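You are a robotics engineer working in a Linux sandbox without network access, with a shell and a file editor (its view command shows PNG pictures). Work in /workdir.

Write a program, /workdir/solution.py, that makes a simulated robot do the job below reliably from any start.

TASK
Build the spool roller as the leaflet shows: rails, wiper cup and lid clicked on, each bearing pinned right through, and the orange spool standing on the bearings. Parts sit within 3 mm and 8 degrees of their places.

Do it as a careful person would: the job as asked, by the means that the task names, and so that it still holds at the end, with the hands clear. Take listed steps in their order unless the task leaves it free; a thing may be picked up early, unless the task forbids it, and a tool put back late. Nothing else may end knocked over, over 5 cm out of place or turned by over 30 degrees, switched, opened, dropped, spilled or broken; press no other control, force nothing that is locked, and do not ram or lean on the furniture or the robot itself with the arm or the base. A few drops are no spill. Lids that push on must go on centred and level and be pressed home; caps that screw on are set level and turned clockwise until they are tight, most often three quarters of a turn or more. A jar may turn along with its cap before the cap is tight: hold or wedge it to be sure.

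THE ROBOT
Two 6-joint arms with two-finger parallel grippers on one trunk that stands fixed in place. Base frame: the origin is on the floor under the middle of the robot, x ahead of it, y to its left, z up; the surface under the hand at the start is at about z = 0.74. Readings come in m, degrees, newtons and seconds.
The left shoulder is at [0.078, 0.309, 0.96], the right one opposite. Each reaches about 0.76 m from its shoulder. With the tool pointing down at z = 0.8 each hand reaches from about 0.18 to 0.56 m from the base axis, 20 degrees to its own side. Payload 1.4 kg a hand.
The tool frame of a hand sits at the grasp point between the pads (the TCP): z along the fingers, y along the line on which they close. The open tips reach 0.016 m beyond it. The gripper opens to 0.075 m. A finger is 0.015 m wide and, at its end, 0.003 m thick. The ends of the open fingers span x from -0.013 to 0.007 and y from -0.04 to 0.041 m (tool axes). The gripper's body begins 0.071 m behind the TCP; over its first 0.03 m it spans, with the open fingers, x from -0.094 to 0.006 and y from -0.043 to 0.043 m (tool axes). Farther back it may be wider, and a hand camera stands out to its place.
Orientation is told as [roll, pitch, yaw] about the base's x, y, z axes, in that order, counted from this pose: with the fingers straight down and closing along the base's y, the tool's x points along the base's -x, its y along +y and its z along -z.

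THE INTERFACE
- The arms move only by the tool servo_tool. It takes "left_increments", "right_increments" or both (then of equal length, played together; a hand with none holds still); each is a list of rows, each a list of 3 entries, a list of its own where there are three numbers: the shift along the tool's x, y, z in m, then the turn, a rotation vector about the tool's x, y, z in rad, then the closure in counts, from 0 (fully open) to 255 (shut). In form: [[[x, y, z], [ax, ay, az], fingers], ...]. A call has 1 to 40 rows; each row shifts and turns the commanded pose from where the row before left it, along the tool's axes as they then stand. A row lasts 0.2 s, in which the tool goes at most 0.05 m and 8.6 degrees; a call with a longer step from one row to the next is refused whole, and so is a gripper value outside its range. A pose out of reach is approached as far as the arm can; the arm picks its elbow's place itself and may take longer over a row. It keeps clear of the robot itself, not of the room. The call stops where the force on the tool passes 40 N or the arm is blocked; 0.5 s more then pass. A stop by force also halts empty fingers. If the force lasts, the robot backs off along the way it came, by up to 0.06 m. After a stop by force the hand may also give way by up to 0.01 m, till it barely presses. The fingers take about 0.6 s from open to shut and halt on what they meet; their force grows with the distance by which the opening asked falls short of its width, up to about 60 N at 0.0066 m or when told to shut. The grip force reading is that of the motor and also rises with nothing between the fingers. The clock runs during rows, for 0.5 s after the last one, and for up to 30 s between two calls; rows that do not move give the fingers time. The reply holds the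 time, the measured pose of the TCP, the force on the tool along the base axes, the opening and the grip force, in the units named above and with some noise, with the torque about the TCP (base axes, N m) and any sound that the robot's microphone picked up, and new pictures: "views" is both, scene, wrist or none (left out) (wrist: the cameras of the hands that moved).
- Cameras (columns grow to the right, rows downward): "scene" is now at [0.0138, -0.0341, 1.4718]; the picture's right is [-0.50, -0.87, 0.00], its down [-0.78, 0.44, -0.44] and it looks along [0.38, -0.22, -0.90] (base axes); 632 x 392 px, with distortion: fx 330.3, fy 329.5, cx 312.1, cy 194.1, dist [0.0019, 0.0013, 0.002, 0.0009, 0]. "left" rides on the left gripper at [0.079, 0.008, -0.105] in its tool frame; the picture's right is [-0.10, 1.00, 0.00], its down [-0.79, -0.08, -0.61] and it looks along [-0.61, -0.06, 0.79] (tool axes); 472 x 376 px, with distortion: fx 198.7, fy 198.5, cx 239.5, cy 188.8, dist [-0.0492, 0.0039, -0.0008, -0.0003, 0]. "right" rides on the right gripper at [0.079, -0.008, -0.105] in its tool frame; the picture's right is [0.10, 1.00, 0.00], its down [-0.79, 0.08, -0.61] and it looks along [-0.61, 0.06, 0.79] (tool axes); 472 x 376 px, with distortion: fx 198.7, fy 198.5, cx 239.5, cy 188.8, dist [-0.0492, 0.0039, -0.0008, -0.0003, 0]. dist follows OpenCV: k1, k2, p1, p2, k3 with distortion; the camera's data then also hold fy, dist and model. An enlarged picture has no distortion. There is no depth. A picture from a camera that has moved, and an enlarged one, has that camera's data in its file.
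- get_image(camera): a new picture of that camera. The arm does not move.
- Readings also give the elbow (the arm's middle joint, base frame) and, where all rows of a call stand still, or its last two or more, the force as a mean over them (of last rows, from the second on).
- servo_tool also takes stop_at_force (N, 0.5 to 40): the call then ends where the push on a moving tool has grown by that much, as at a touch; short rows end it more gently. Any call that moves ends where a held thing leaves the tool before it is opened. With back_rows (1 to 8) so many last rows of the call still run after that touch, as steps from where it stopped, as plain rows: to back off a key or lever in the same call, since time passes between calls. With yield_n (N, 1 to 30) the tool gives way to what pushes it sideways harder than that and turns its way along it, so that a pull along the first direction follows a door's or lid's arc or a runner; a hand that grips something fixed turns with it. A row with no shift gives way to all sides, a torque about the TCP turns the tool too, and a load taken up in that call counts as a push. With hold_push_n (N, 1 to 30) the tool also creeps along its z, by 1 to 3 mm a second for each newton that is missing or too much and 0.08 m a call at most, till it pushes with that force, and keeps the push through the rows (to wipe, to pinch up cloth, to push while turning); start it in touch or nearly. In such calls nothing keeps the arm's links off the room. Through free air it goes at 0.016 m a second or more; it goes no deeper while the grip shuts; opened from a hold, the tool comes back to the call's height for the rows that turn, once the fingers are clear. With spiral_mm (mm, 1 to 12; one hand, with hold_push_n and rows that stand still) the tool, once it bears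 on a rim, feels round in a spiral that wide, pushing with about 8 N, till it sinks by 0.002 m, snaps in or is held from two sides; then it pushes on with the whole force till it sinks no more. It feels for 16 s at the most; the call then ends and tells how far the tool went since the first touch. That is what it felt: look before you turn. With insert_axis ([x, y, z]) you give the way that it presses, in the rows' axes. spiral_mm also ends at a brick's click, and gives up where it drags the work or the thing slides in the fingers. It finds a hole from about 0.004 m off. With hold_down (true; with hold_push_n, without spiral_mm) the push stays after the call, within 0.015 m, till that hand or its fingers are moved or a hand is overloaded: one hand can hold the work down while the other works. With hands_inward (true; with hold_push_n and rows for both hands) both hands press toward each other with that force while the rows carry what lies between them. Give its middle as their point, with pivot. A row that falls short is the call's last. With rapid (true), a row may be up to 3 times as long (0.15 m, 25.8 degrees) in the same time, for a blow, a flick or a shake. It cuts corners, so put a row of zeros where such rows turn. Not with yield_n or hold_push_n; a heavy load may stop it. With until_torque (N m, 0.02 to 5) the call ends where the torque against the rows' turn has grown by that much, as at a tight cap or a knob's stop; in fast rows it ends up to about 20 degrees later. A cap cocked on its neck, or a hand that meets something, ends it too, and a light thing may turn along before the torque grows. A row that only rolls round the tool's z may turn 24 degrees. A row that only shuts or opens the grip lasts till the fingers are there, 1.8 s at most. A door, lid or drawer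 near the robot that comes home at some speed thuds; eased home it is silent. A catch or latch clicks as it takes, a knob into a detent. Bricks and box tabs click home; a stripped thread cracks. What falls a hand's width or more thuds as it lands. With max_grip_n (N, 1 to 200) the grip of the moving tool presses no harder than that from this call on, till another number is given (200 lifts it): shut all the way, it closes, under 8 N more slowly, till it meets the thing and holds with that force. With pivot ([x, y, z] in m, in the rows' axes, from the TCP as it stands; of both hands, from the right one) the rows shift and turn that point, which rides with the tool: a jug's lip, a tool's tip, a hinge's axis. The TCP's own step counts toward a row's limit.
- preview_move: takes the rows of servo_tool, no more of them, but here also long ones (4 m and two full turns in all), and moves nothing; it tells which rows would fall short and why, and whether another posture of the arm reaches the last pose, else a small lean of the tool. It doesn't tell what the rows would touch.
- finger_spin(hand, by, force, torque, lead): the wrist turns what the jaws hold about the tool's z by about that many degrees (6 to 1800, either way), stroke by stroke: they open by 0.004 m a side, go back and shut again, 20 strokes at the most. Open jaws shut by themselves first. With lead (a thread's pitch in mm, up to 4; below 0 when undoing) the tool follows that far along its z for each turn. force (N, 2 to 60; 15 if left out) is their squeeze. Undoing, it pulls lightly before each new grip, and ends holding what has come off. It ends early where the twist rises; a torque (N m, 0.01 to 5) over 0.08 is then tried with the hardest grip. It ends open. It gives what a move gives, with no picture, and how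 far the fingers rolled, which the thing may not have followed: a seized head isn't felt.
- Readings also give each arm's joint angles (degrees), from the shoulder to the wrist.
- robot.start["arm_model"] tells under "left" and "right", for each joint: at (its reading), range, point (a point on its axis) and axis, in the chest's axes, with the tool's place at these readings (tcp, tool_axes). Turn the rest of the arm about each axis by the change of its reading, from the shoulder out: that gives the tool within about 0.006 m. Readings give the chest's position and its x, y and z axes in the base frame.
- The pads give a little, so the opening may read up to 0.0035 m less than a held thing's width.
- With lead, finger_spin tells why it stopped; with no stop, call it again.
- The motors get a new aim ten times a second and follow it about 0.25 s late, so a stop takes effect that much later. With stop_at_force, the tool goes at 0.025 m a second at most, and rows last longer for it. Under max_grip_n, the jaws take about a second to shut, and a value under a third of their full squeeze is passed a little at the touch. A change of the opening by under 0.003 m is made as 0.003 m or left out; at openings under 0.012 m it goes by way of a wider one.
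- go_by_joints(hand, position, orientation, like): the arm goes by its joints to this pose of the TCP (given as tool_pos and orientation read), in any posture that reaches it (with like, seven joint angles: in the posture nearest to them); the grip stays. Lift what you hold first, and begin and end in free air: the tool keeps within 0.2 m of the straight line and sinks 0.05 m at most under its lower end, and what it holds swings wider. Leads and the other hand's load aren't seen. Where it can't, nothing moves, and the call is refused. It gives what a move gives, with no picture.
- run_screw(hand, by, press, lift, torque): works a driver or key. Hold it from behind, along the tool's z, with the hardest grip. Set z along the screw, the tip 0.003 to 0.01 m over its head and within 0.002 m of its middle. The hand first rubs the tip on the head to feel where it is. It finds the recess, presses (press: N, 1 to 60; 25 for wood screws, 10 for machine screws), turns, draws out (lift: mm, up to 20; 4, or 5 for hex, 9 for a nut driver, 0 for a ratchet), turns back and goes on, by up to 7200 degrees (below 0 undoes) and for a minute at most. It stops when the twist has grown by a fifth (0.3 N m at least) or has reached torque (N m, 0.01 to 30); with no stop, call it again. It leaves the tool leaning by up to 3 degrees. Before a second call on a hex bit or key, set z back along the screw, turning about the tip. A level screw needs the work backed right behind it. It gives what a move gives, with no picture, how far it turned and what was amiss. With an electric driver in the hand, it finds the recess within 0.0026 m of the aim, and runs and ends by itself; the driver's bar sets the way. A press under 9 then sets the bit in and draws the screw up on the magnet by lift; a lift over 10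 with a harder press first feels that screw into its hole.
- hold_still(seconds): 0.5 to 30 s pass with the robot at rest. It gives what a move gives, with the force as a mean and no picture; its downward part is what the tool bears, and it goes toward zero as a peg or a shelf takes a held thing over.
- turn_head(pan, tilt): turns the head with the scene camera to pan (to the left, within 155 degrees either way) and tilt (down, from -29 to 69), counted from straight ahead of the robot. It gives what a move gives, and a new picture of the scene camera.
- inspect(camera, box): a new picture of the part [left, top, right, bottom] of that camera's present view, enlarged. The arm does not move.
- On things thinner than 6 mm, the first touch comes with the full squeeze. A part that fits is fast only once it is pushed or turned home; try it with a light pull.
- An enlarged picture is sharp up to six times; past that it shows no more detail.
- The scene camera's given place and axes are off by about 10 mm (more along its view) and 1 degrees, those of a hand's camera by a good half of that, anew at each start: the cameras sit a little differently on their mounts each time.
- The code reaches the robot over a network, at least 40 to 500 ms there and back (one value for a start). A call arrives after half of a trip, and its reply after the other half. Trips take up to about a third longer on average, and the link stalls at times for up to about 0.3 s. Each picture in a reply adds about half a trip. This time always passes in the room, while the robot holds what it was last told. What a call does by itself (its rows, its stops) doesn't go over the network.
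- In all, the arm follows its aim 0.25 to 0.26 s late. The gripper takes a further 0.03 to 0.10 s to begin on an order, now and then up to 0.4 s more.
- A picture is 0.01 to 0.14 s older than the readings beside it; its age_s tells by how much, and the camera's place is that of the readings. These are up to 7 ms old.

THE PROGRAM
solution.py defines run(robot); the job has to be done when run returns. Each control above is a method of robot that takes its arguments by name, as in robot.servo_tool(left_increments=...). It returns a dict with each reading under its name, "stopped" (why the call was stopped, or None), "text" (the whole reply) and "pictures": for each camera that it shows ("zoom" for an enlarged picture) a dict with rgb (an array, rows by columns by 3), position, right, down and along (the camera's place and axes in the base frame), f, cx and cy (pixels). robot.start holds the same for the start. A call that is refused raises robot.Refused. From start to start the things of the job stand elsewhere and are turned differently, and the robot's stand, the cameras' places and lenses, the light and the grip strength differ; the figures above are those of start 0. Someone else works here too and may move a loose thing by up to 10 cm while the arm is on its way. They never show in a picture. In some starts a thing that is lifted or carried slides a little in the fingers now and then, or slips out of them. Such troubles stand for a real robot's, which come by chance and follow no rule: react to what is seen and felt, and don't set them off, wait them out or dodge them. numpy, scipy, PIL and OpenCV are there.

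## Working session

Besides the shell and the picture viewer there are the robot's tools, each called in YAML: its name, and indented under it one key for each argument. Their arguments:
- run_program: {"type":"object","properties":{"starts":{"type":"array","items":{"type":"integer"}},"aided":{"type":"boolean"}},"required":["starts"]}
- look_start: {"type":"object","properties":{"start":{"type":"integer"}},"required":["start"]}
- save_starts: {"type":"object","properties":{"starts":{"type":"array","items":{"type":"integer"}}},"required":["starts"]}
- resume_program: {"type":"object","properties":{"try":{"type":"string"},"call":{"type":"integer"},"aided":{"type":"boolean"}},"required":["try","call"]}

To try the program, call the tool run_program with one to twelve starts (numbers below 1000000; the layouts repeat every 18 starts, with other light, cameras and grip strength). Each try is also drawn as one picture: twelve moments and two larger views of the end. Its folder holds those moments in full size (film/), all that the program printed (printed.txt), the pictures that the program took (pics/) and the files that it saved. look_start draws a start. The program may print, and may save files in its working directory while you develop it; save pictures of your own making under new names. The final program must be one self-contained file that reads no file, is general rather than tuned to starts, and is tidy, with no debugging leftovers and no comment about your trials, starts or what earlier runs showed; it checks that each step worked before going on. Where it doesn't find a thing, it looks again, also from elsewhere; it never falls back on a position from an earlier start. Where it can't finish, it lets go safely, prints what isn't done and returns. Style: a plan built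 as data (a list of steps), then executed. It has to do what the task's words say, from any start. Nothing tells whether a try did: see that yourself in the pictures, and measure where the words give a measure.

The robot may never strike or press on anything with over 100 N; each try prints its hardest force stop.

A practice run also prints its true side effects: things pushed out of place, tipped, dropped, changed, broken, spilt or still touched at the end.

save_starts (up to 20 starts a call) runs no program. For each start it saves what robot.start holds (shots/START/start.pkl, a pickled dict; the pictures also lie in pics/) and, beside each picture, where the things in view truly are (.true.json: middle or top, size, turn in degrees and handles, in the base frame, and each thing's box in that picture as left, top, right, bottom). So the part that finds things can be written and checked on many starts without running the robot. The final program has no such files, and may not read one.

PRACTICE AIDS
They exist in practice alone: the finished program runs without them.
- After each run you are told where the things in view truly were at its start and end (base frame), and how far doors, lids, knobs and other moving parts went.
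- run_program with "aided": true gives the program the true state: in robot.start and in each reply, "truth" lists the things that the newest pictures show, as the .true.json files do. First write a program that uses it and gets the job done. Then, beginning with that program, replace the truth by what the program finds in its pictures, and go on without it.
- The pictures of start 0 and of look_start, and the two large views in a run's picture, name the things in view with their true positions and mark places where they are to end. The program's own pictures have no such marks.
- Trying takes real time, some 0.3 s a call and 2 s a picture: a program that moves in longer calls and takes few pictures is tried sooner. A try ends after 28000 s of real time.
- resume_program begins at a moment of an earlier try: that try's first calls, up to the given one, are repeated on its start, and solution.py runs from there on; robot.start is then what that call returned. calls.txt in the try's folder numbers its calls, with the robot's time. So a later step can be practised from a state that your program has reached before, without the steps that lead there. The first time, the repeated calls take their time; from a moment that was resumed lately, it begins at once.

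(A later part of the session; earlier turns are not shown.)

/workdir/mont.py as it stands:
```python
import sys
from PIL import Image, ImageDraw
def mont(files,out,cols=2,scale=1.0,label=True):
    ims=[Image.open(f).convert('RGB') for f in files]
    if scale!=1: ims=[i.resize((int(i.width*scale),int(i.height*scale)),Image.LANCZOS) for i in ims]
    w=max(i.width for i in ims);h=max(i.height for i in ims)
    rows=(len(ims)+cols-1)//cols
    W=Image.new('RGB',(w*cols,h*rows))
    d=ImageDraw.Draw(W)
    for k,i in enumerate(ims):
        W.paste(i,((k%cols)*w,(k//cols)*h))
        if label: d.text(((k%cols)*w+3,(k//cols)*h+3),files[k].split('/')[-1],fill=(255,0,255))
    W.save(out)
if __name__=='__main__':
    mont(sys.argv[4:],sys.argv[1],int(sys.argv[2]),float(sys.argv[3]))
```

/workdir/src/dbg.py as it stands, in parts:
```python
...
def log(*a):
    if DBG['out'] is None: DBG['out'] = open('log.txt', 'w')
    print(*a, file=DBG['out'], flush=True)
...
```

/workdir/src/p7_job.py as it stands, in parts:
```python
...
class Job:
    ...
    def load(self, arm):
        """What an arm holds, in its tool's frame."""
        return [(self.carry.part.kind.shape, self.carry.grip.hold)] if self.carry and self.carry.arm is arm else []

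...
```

```bash
cd /workdir; awk '/insert far right pin False/,/TROUBLE far right pin the arm/' runs/028_start207/log.txt | grep -v "^   mat\|^   bold\|^     " | cut -c1-260; grep -v "^   mat\|^   bold\|^   learn\|^     \|   settle\|   way\|  view\|   feed\|   fit \|  found" runs/028_start209/log.txt | cut -c1-260 | head -70
```

```text
  insert far right pin False left 23.8 
   way rise (0, 0) spare 1.7 1
  view 75 right far right pin t 824.4 call 467
   learn right local [-0.04 -1.01 -0.49 -0.01 -0.04  0.06]
   fit match 0.89 n 56 surprise 0.1 [-0.24 -0.04  0.41 -0.    0.23  0.06]
   fit match 0.64 n 441 surprise 0.0 [ 0.09  0.18 -0.   -0.   -0.    0.09]
   settle [ 3.51 -1.4   4.07]
   settle [-0.39 -1.22 -2.58]
  view 76 right far right pin t 828.5 call 471
   fit match 0.94 n 114 surprise 0.0 [ 0.12  0.03 -0.32 -0.   -0.14 -0.15]
   fit match 0.53 n 370 surprise 3.0 [-0.84 -0.71  1.   -0.02  0.07  0.07]
   feed left 27.0 [-1.02 -0.02 -3.56] lag 0.0 rot [-0.   -0.36 -0.11]
   feed left 25.4 [ 0.51  0.01 -0.15] lag 0.0 rot [ 0.25 -0.46  0.06]
   feed left 24.0 [1.48 0.03 1.79] lag 0.0 rot [ 0.15 -0.16 -0.08]
   feed left 23.0 [0.82 0.02 1.39] lag 0.0 rot [ 0.14 -0.16 -0.07]
   feed left 21.9 [-0.17 -0.   -0.27] lag 1.4 rot [-0.06 -0.06 -0.05]
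   feed left 21.6 [-0.05 -0.   -0.7 ] lag 3.6 rot [-0.17  0.14 -0.2 ]
   feed left 18.3 [ 1.27  0.03 -0.07] lag 2.8 rot [-0.49 -0.03 -0.34]
   feed left 15.4 [ 0.97  0.02 -0.2 ] lag 2.4 rot [-0.19 -0.14  0.13]
   feed left 15.3 [ 0.79  0.02 -0.2 ] lag 4.6 rot [-0.19 -0.23  0.11]
   feed left 10.7 [ 0.87  0.02 -0.19] lag 2.1 rot [-0.01  0.07 -0.02]
  insert far right pin True left 10.7 
   way rise (0, 0) spare 1.4 17
  view 77 right far right pin t 849.7 call 485
   learn right local [ 0.28 -1.09 -0.29 -0.01  0.02 -0.05]
   fit match 0.61 n 1006 surprise 0.4 [ 0.27 -1.83  0.    0.   -0.   -0.24]
   settle [-1.13  0.06  2.26]
   settle [-2.77 -1.01 -1.9 ]
   settle [ 0.31 -0.12 -1.07]
   pinch 11 gap 44.8 [-2.27 -1.56 -6.4 ]
   pinch 7 gap 38.8 [-2.25 -0.31 -7.37]
   pinch 3 gap 35.7 [-3.81  2.39 -5.6 ]
   pinch 0 gap 34.6 [-3.84  2.92 -5.09]
  pinched far right pin gap 34.6 
   way rise (0, 0) spare 1.5 3
  view 78 right far right pin t 865.9 call 499
   learn right local [-0.04 -1.14 -0.88 -0.02 -0.02  0.01]
   fit match 0.66 n 1031 surprise 0.0 [ 0.02 -0.17 -0.    0.   -0.   -0.02]
   settle [-4.99 -3.45 -7.07]
   settle [-4.99 -3.45 -7.07]
TROUBLE far right pin the arm was stopped
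== left rail t 0 call 0
  head view 1
  leaflet [0.66, 0.62, 0.62, 0.44]
  plan right cost 0.1 [ 413.51 -151.1   757.75] stop None
  gripped gap 19.9 tilt 0
   press 5 [-0.23  0.25  1.14] [6.4, 4.9, 6.9]
   press 8 [-0.35  0.32  0.86] [5.8, 3.4, 8.6]
   press 11 [-0.41  0.21  0.69] [4.7, 3.5, 9.7]
   press 14 [-0.36 -0.08  0.18] [3.1, 1.5, 12.6]
   !! 119.8 None ['heard: snap']
   press 17 [-0.84 -0.04 -1.23] [-1.9, -2.3, 15.1]
  insert left rail True left 1.8 snap
  seated? left rail match 0.89 [-0.05  0.18  0.01]
== right rail t 123.4 call 67
  plan right cost 0.1 [ 267.75 -157.18  757.75] stop None
  gripped gap 19.9 tilt 0
  insert right rail False left 8.7 
   press 5 [ 0.05 -0.58  0.08] [1.0, 0.9, 5.3]
   press 8 [ 0.07 -0.51  0.1 ] [3.7, 1.8, 6.8]
   press 11 [ 0.13 -0.27 -0.51] [0.8, 0.1, 11.7]
   press 14 [ 0.37 -0.57 -0.69] [3.9, 3.1, 13.9]
   !! 175.3 None ['heard: snap']
   press 17 [ 0.25 -0.54 -1.98] [-4.3, -2.5, 16.4]
  insert right rail True left 1.3 snap
  seated? right rail match 0.89 [0.01 0.03 0.09]
== far left bearing t 179.1 call 110
  plan left cost 0.3 [410.55  87.83 757.99] stop None
  gripped gap 8.4 tilt 0
  insert far left bearing True left 13.7 
  seated? far left bearing match 0.90 [-0.73 -0.84 -0.14]
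== near left bearing t 220.2 call 133
  plan left cost 0.3 [347.82  87.78 757.99] stop None
  gripped gap 8.6 tilt 0
  insert near left bearing False left 23.9 
  insert near left bearing True left 12.8 
  seated? near left bearing match 0.90 [-0.03 -0.63 -0.31]
== far right bearing t 270.2 call 171
  plan right cost 0.4 [283.53  87.64 757.99] stop None
  gripped gap 8.6 tilt 0
  insert far right bearing False left 23.9 
TROUBLE far right bearing the pictures do not agree
== far right bearing t 326.9 call 204
  head view 37
  head view 38
  head view 39
  insert far right bearing True left 14.6 
  seated? far right bearing match 0.50 [-0.28 -0.55 -0.09]
== near right bearing t 435.5 call 277
  plan left cost 0.3 [441.6  179.34 758.  ] stop None
  gripped gap 10.6 tilt 0
TROUBLE near right bearing the fingers did not get the bearing
== near right bearing t 460.7 call 291
  head view 53
  head view 54
  head view 55
  plan left cost 0.3 [345.12 178.32 758.  ] stop None
  gripped gap 10.6 tilt 0
TROUBLE near right bearing the fingers did not get the bearing
== near right bearing t 556.7 call 365
  head view 65
  head view 66
  head view 67
  plan right cost 0.4 [ 160.02 -352.81  758.  ] stop None
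   !! 640.9 None ["right hand out of reach, approached as far as the arm can: row 19 (row 19: the arm would meet the robot's body; short by 0.006 m and 3.0 degrees)"]
   !! 642.5 None ["right hand out of reach, approached as far as the arm can: row 1 (row 1: the arm would meet the robot's body; short by 0.007 m and 4.0 degrees)"]
TROUBLE near right bearing the arm was stopped on its way
== near right bearing t 642.5 call 432
TROUBLE near right bearing it found no way there; nothing moved
== near right bearing t 642.5 call 433
TROUBLE near right bearing it found no way there; nothing moved
```

```bash
cd /workdir; awk '/^== far right bearing t 270/,/^== near right bearing/' runs/028_start209/log.txt | grep -v "^   mat\|^   bold\|^     \|   way\|  found" | cut -c1-150 | awk '/head view 37/{skip=1} /view 48/{skip=0} !skip'; ls runs/028_start209/v | tr '\n' ' ' | cut -c1-900
```

```text
== far right bearing t 270.2 call 171
  plan right cost 0.4 [283.53  87.64 757.99] stop None
  view 30 right far right bearing t 293.1 call 177
   learn right local [ 0.05 -1.17  2.02  0.44 -0.03  0.09]
   fit match 0.81 n 180 surprise 0.2 [-0.4   0.16 -0.05  0.11  0.    0.93]
   settle [-0.25  0.04  0.13]
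   settle [-0.66  0.4  -0.4 ]
  gripped gap 8.6 tilt 0
  view 31 right far right bearing t 303.5 call 183
   learn right local [ 0.4   0.31 -0.71 -0.17 -0.03  0.  ]
   fit match 0.69 n 96 surprise 0.4 [ 0.19  0.16 -0.47 -0.08  0.08  0.05]
   fit match 0.86 n 773 surprise 0.0 [-0.33  0.19  0.    0.    0.   -0.07]
   settle [ 0.98  1.49 -1.49]
   settle [-1.04 -1.06 -2.73]
  view 32 right far right bearing t 306.9 call 187
   fit match 0.72 n 223 surprise 5.2 [ 0.07 -0.64 -0.11 -0.07  0.01 -0.33]
   fit match 0.83 n 953 surprise 1.0 [-0.31  0.17  0.56  0.12 -0.03  0.03]
   feed left 26.8 [ 0.68 -0.98 -0.  ] lag 0.0 rot [0.06 0.33 0.12]
   feed left 26.7 [ 0.61 -1.04 -0.  ] lag 0.0 rot [0.09 0.29 0.2 ]
   feed left 24.6 [ 0.87 -2.47 -0.  ] lag 0.0 rot [-0.31  0.08  0.12]
   feed left 24.0 [ 0.54 -1.96 -0.  ] lag 1.9 rot [-0.31  0.09 -0.02]
   feed left 24.1 [ 0.62 -1.77 -0.  ] lag 4.5 rot [-0.2  -0.1  -0.28]
   feed left 23.9 [ 0.48 -1.43 -0.  ] lag 6.8 rot [-0.1  -0.2  -0.11]
   feed left 23.6 [ 0.61 -1.23 -0.  ] lag 9.0 rot [-0.1  -0.4  -0.01]
   feed left 23.9 [ 0.68 -0.74 -0.  ] lag 11.8 rot [-0.2  -0.2   0.08]
  insert far right bearing False left 23.9 
  view 33 right far right bearing t 322.1 call 198
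   learn right local [-0.02 -0.2  -0.22 -0.04 -0.04  0.04]
   fit match 0.64 n 123 surprise 9.5 [ 1.08 -0.46 17.7   0.13  0.36 -0.12]
   fit match 0.87 n 718 surprise 0.0 [0.02 0.03 0.   0.   0.   0.01]
  view 34 right far right bearing t 323.8 call 200
   learn right local [ 0.1  -0.16 -0.3  -0.02 -0.03  0.12]
   fit match 0.69 n 146 surprise 3.2 [ 0.92  0.24  8.93 -0.21  1.43  0.04]
   fit match 0.85 n 656 surprise 0.0 [ 0.04 -0.03  0.    0.    0.   -0.04]
  view 35 right far right bearing t 325.2 call 202
   learn right local [ 0.18 -0.22 -0.11 -0.12  0.08  0.03]
   fit match 0.66 n 96 surprise 18.2 [ -1.07   0.42 -25.92  -0.45  -2.22   0.17]
   fit match 0.86 n 596 surprise 0.0 [ 0.08 -0.06  0.    0.    0.   -0.02]
  view 36 right far right bearing t 326.9 call 204
   learn right local [-0.07  0.22 -0.43 -0.08  0.02  0.03]
   fit match 0.68 n 129 surprise 16.0 [ 0.7  -0.7  22.2   0.2   0.23 -0.11]
   fit match 0.87 n 746 surprise 0.0 [-0.08  0.08  0.    0.    0.    0.07]
TROUBLE far right bearing the pictures do not agree
== far right bearing t 326.9 call 204
  view 48 right far right bearing t 431.0 call 272
   learn right local [ 0.52  0.55  0.01 -0.1   0.07  0.06]
   fit match 0.69 n 161 surprise 1.6 [ 0.11 -0.21  6.43  0.19  0.25 -0.06]
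   fit match 0.86 n 568 surprise 0.0 [ 0.12 -0.02  0.    0.    0.    0.01]
   settle [-0.26  0.06  0.85]
  view 49 right far right bearing t 432.4 call 274
   fit match 0.84 n 242 surprise 24.3 [ 3.85 -0.31 14.25  0.13  2.95 -0.05]
   fit match 0.87 n 735 surprise 1.0 [-0.24  0.28  0.19  0.18 -0.    0.04]
   feed left 14.6 [-6.36 -0.59  0.  ] lag 0.0 rot [-0.17  2.87 -0.07]
  insert far right bearing True left 14.6 
  view 50 right far right bearing t 435.5 call 277
   learn right local [ 0.71  0.05  1.   -0.05  0.15  0.03]
   fit match 0.87 n 760 surprise 0.0 [ 0.01 -0.07  0.    0.    0.    0.06]
   fit match 0.50 n 62 surprise 0.1 [-0.28 -0.55 -0.09  0.17 -0.   -0.16]
  seated? far right bearing match 0.50 [-0.28 -0.55 -0.09]
== near right bearing t 435.5 call 277
001_head.png 002.pkl 002.png 003.pkl 003.png 004.pkl 004.png 005.pkl 005.png 006.pkl 006.png 007.pkl 007.png 008.pkl 008.png 009.pkl 009.png 010.pkl 010.png 011.pkl 011.png 012.pkl 012.png 013.pkl 013.png 014.pkl 014.png 015.pkl 015.png 016.pkl 016.png 017.pkl 017.png 018.pkl 018.png 019.pkl 019.png 020.pkl 020.png 021.pkl 021.png 022.pkl 022.png 023.pkl 023.png 024.pkl 024.png 025.pkl 025.png 026.pkl 026.png 027.pkl 027.png 028.pkl 028.png 029.pkl 029.png 030.pkl 030.png 031.pkl 031.png 032.pkl 032.png 033.pkl 033.png 034.pkl 034.png 035.pkl 035.png 036.pkl 036.png 037_head.png 038_head.png 039_head.png 040.pkl 041.pkl 042.pkl 042.png 043.pkl 044.pkl 044.png 045.pkl 045.png 046.pkl 046.png 047.pkl 047.png 048.pkl 048.png 049.pkl 049.png 050.pkl 050.png 051.pkl 051.png 052.pkl 052.png 053_head.png 054_head.png 055_head.png 056.pkl 057.pkl 058.pkl 058.png 059.pkl 060.pkl 060.png 061.pkl 0
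```

```bash
cd /workdir; python3 mont.py /tmp/m.png 3 1 runs/028_start209/v/0{31,32,33,34,49,50}.png
```

```text
(no output)
```

View /tmp/m.png

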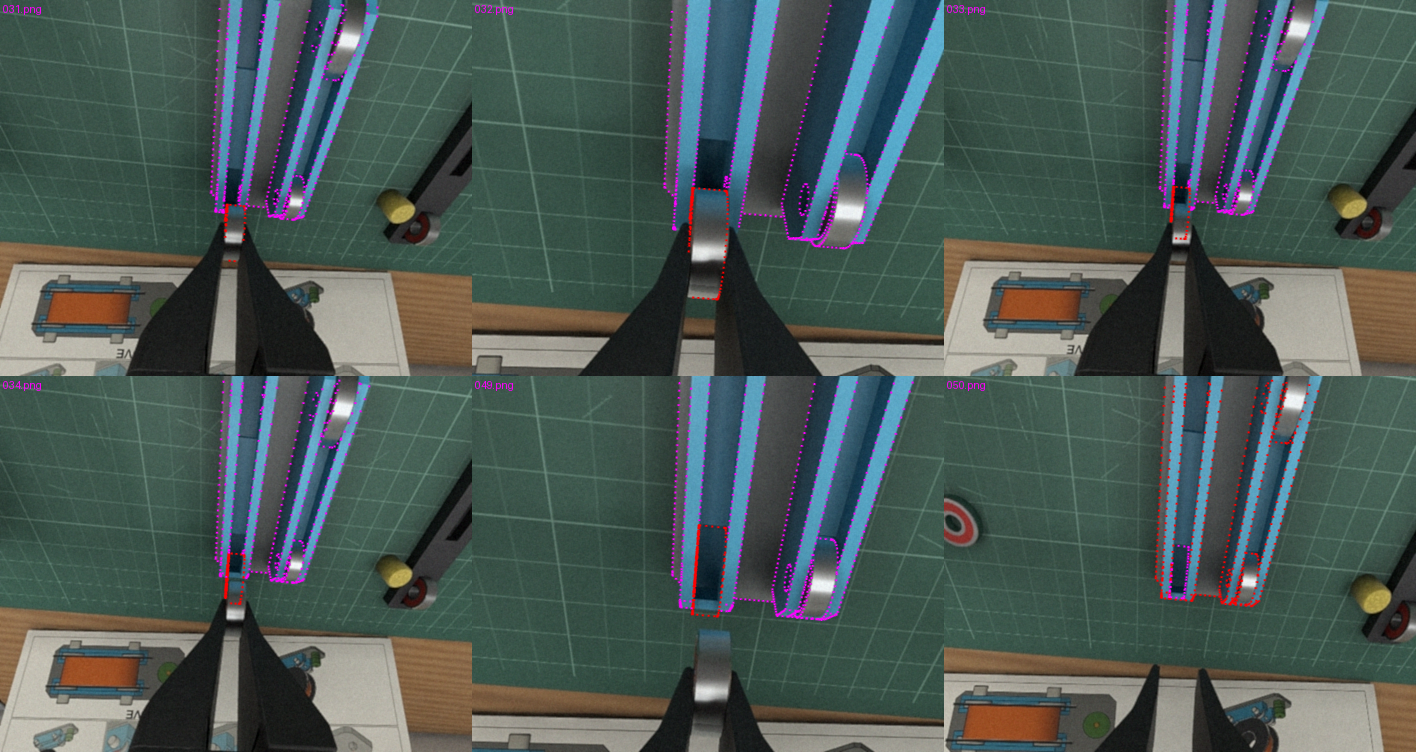

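```bash
cd /workdir; python3 - <<'EOF'
import pickle,numpy as np
np.set_printoptions(precision=2,suppress=True,linewidth=200)
for r in ('021','022'):
    M=pickle.load(open('runs/%s_start14/moves.pkl'%r,'rb'))
    for side in ('left','right'):
        E=np.degrees([m[1]-m[2] for m in M if m[0]==side]); print(r,side,len(E))
        for k in range(0,len(E),25): print('  ',k,np.median(E[k:k+25],0),np.std(E[k:k+25],0))
EOF
cat > dev/feeds.py <<'EOF'
import sys,re,glob
for f in sys.argv[1:]:
    tr=[]; side=''
    for l in open(f+'/log.txt'):
        m=re.match(r'  view \d+ (\w)',l)
        if m: side=m.group(1)
        m=re.match(r'   feed left (\S+) \[(.*?)\]',l)
        if m:
            v=list(map(float,m.group(2).split())); k=min(range(3),key=lambda i:abs(v[i])); tr.append((float(m.group(1)),v))
        m=re.match(r'  insert (.*) (True|False)',l)
        if m:
            idx=(0,2) if 'pin' in m.group(1) else (0,1)
            print(f[-3:],side,m.group(1).split()[-1][:4],m.group(2)[0],' '.join('%.1f(%.1f,%.1f)'%(a,v[idx[0]],v[idx[1]]) for a,v in tr)); tr=[]
EOF
python3 dev/feeds.py runs/028_*
```

```text
021 left 474
   0 [ 0.19  0.26 -0.38  0.17  0.19  0.03] [0.25 0.42 0.44 0.38 0.17 0.16]
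   25 [ 0.08  0.25  0.25 -0.13 -0.06  0.02] [0.19 1.85 0.71 0.56 0.4  0.16]
   50 [-0.06  0.2  -0.07  0.08 -0.09 -0.1 ] [0.19 0.78 0.57 0.32 0.16 0.12]
   75 [ 0.1  -0.12  0.11  0.01  0.05  0.12] [0.24 0.43 0.74 0.55 0.15 0.51]
   100 [-0.26  0.03 -0.17  0.24  0.06 -0.07] [0.25 0.35 0.31 0.33 0.19 0.19]
   125 [-0.36  0.01 -0.01  0.11  0.01 -0.36] [0.2  0.32 0.26 0.26 0.21 0.17]
   150 [-0.4  -0.35 -0.15  0.17 -0.1  -0.2 ] [0.15 0.44 0.43 0.35 0.1  0.21]
   175 [-0.46 -0.08 -0.28  0.05  0.31 -0.26] [0.26 0.29 0.31 0.59 0.56 0.19]
   200 [-0.35  0.09 -0.42  0.25 -0.11 -0.23] [0.24 0.32 0.31 0.64 0.51 0.21]
   225 [-0.3   0.14 -0.45  0.34 -0.06 -0.06] [0.18 0.34 0.22 0.2  0.22 0.2 ]
   250 [-0.33  0.31 -0.48  0.3  -0.01 -0.15] [0.25 0.34 0.28 0.21 0.29 0.1 ]
   275 [-0.23  0.13 -0.31  0.36 -0.   -0.15] [0.22 0.29 0.31 0.34 0.19 0.14]
   300 [-0.27 -0.11 -0.31  0.3  -0.22 -0.16] [0.25 0.34 0.38 0.29 0.25 0.18]
   325 [-0.34  0.21 -0.56  0.54  0.11 -0.24] [0.21 0.32 0.44 0.39 0.32 0.13]
   350 [-0.23 -0.19 -0.42  0.37 -0.13 -0.14] [0.23 0.36 0.58 0.37 0.39 0.13]
   375 [-0.33  0.09 -0.31  0.41 -0.02 -0.13] [0.15 0.33 0.47 0.36 0.27 0.14]
   400 [-0.37 -0.1  -0.22  0.36 -0.07 -0.18] [0.2  0.34 0.31 0.29 0.19 0.18]
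   425 [-0.21  0.   -0.11  0.12 -0.01 -0.11] [0.26 0.27 0.35 0.4  0.43 0.2 ]
   450 [-0.2   0.29 -0.89  0.76  0.08 -0.05] [0.22 0.43 0.46 0.43 0.3  0.17]
021 right 12
   0 [ 0.1   0.12 -0.02 -0.   -0.06  0.  ] [3.27 3.32 0.69 1.38 0.89 3.54]
022 left 199
   0 [ 0.   -0.04 -0.33  0.16 -0.03 -0.03] [0.28 0.31 0.28 0.27 0.15 0.16]
   25 [-0.02  0.8  -0.45  0.15 -0.02 -0.1 ] [0.19 1.45 0.7  1.41 0.16 0.2 ]
   50 [-0.18  0.76 -1.31  0.51 -0.   -0.14] [0.26 1.24 0.88 1.33 0.16 0.11]
   75 [-0.18  0.79 -0.91  0.34 -0.14 -0.13] [0.23 1.32 1.03 0.49 0.23 0.19]
   100 [-0.05  1.01 -1.62  0.83 -0.03 -0.17] [0.22 0.99 1.17 0.62 0.16 0.14]
   125 [-0.12  0.7  -1.62  0.71  0.04 -0.24] [0.2  0.63 1.11 0.65 0.1  0.09]
   150 [-0.08  0.35 -1.06  0.54 -0.01 -0.18] [0.26 0.45 0.48 0.27 0.14 0.15]
   175 [-0.16  0.49 -1.21  0.57 -0.16 -0.11] [0.21 0.54 0.54 0.3  0.13 0.13]
022 right 83
   0 [-0.09  0.22 -0.01  0.02  0.01  0.07] [3.41 3.7  1.03 1.6  0.67 2.71]
   25 [ 0.11  0.48  0.09 -0.22 -0.06  0.04] [1.46 3.21 2.23 2.71 0.49 1.49]
   50 [ 0.23  0.13 -0.13  0.    0.06  0.1 ] [0.23 0.46 0.44 0.27 0.16 0.14]
   75 [ 0.03 -0.03 -0.54  0.17 -0.07 -0.06] [0.09 0.44 0.48 0.41 0.07 0.08]
207 l rail T 13.3(0.2,-0.4) 9.0(-0.8,0.1) 5.6(-0.1,0.1) 3.5(0.2,0.5) 2.6(0.2,0.4)
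207 r rail T 11.6(-0.5,1.7) 9.7(-1.0,-0.6) 9.2(-1.0,-0.9) 8.3(-0.4,-0.2) 5.0(-0.4,-0.2) 1.1(0.1,-0.1)
207 l bear T 30.4(0.1,-0.5) 29.1(0.3,-0.5) 25.6(-0.3,-1.0) 26.1(-0.1,-0.9) 24.3(0.2,-1.2) 19.5(0.1,-0.8) 16.2(-1.3,0.4) 16.4(0.3,-0.5) 15.7(0.6,-0.3) 15.5(0.4,-0.5) 15.5(0.7,-0.4) 15.2(0.6,-0.3) 15.2(0.6,-0.3) 15.3(0.5,-0.3) 15.1(0.6,-0.2)
207 l bear T 27.0(-0.2,-0.2) 22.6(-1.0,0.5) 19.9(0.1,0.1) 19.4(0.1,0.3) 14.0(-0.1,0.1)
207 l bear T 27.6(-0.4,0.1) 24.4(-0.2,-0.5) 21.8(-0.4,0.5) 19.7(0.6,-1.0) 15.4(-0.3,0.0) 15.3(-0.2,0.2) 14.9(-0.2,0.2)
207 l bear T 26.7(1.3,1.3) 26.1(1.6,0.3) 24.7(1.1,0.6) 23.0(-0.1,1.0) 21.3(-0.3,0.9) 18.2(-0.2,0.8) 17.4(0.8,-0.2) 14.4(-1.0,0.7)
207 l pin T 26.7(1.6,-0.3) 26.1(0.3,0.1) 23.7(0.5,-0.6) 22.3(-0.0,-0.1) 20.5(-0.9,0.7) 20.5(-1.1,0.3) 14.8(-0.7,0.1) 14.3(-0.9,0.1) 14.0(-1.0,0.3)
207 l pin T 25.3(1.6,-3.7) 26.0(-0.8,-2.7) 26.6(-2.8,-2.1) 25.8(-1.3,-0.7) 25.3(-0.2,0.4) 24.0(0.6,1.9) 24.0(0.4,2.2) 23.7(0.4,1.7) 23.0(-0.5,-0.3) 22.5(-0.3,0.1) 21.5(-1.0,0.2) 18.1(-1.2,0.6) 15.8(-1.2,0.2) 14.6(-1.3,0.6) 14.5(-1.3,0.5) 11.9(-1.2,0.2)
207 l pin T 33.7(2.8,-5.4) 33.7(1.0,-5.6) 32.5(-0.7,-5.7) 32.5(-1.6,-5.4) 32.6(-3.0,-4.5) 32.5(-3.2,-1.8) 32.4(-2.8,-0.6) 32.4(-3.1,-0.7) 32.3(-2.7,-0.5) 32.3(-1.2,0.7) 18.7(6.8,4.3) 15.5(5.9,4.6) 15.2(5.4,4.6) 15.2(5.1,4.7) 15.0(5.0,4.3) 15.0(4.9,4.1) 14.5(4.6,3.7) 14.2(4.2,3.4) 14.0(4.0,3.0)
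207 r pin F 26.6(0.1,-1.5) 25.1(-0.2,-1.3) 24.8(0.5,-0.6) 25.0(0.0,-0.8) 24.8(0.6,-0.1) 24.6(0.5,0.2) 24.3(0.8,0.2) 23.8(0.1,-2.1)
207 r pin T 27.0(-1.0,-3.6) 25.4(0.5,-0.1) 24.0(1.5,1.8) 23.0(0.8,1.4) 21.9(-0.2,-0.3) 21.6(-0.1,-0.7) 18.3(1.3,-0.1) 15.4(1.0,-0.2) 15.3(0.8,-0.2) 10.7(0.9,-0.2)
209 r rail T 10.9(-0.3,-0.5) 10.4(-0.4,-0.3) 6.6(-0.7,0.5) 6.1(-0.3,0.6) 1.8(-0.4,0.6)
209 r rail F 10.2(-0.3,-1.1) 10.1(-0.7,-0.9) 10.1(-0.7,-0.2) 9.4(2.8,0.3) 8.9(1.9,1.1) 9.0(1.7,1.7) 8.8(1.1,1.8) 8.7(1.1,2.0)
209 r rail T 11.4(-1.7,-0.2) 11.5(-0.8,-0.6) 10.8(0.2,0.0) 9.7(0.1,-0.2) 7.5(1.0,0.3) 5.7(0.6,0.2) 1.3(-0.2,-0.7)
209 l bear T 25.3(1.6,-0.8) 23.2(0.4,-0.1) 17.3(-1.5,0.3) 15.7(-1.3,0.4) 13.7(0.0,-0.1)
209 l bear F 28.4(-0.2,-1.1) 26.8(-0.7,0.1) 25.2(-0.6,-0.3) 24.3(-0.3,-0.6) 24.1(-0.2,-0.7) 24.0(0.1,-1.0) 23.8(-0.1,-0.9) 23.9(-0.2,-1.1)
209 l bear T 25.6(-1.5,1.5) 28.0(0.5,-0.6) 27.3(1.1,-1.2) 26.8(-0.0,-0.4) 26.1(0.2,-0.6) 23.1(-0.0,-0.1) 21.3(0.9,0.3) 19.8(1.0,0.1) 17.2(0.7,0.1) 12.8(-0.3,1.1)
209 r bear F 26.8(0.7,-1.0) 26.7(0.6,-1.0) 24.6(0.9,-2.5) 24.0(0.5,-2.0) 24.1(0.6,-1.8) 23.9(0.5,-1.4) 23.6(0.6,-1.2) 23.9(0.7,-0.7)
209 r bear T 14.6(-6.4,-0.6)
```

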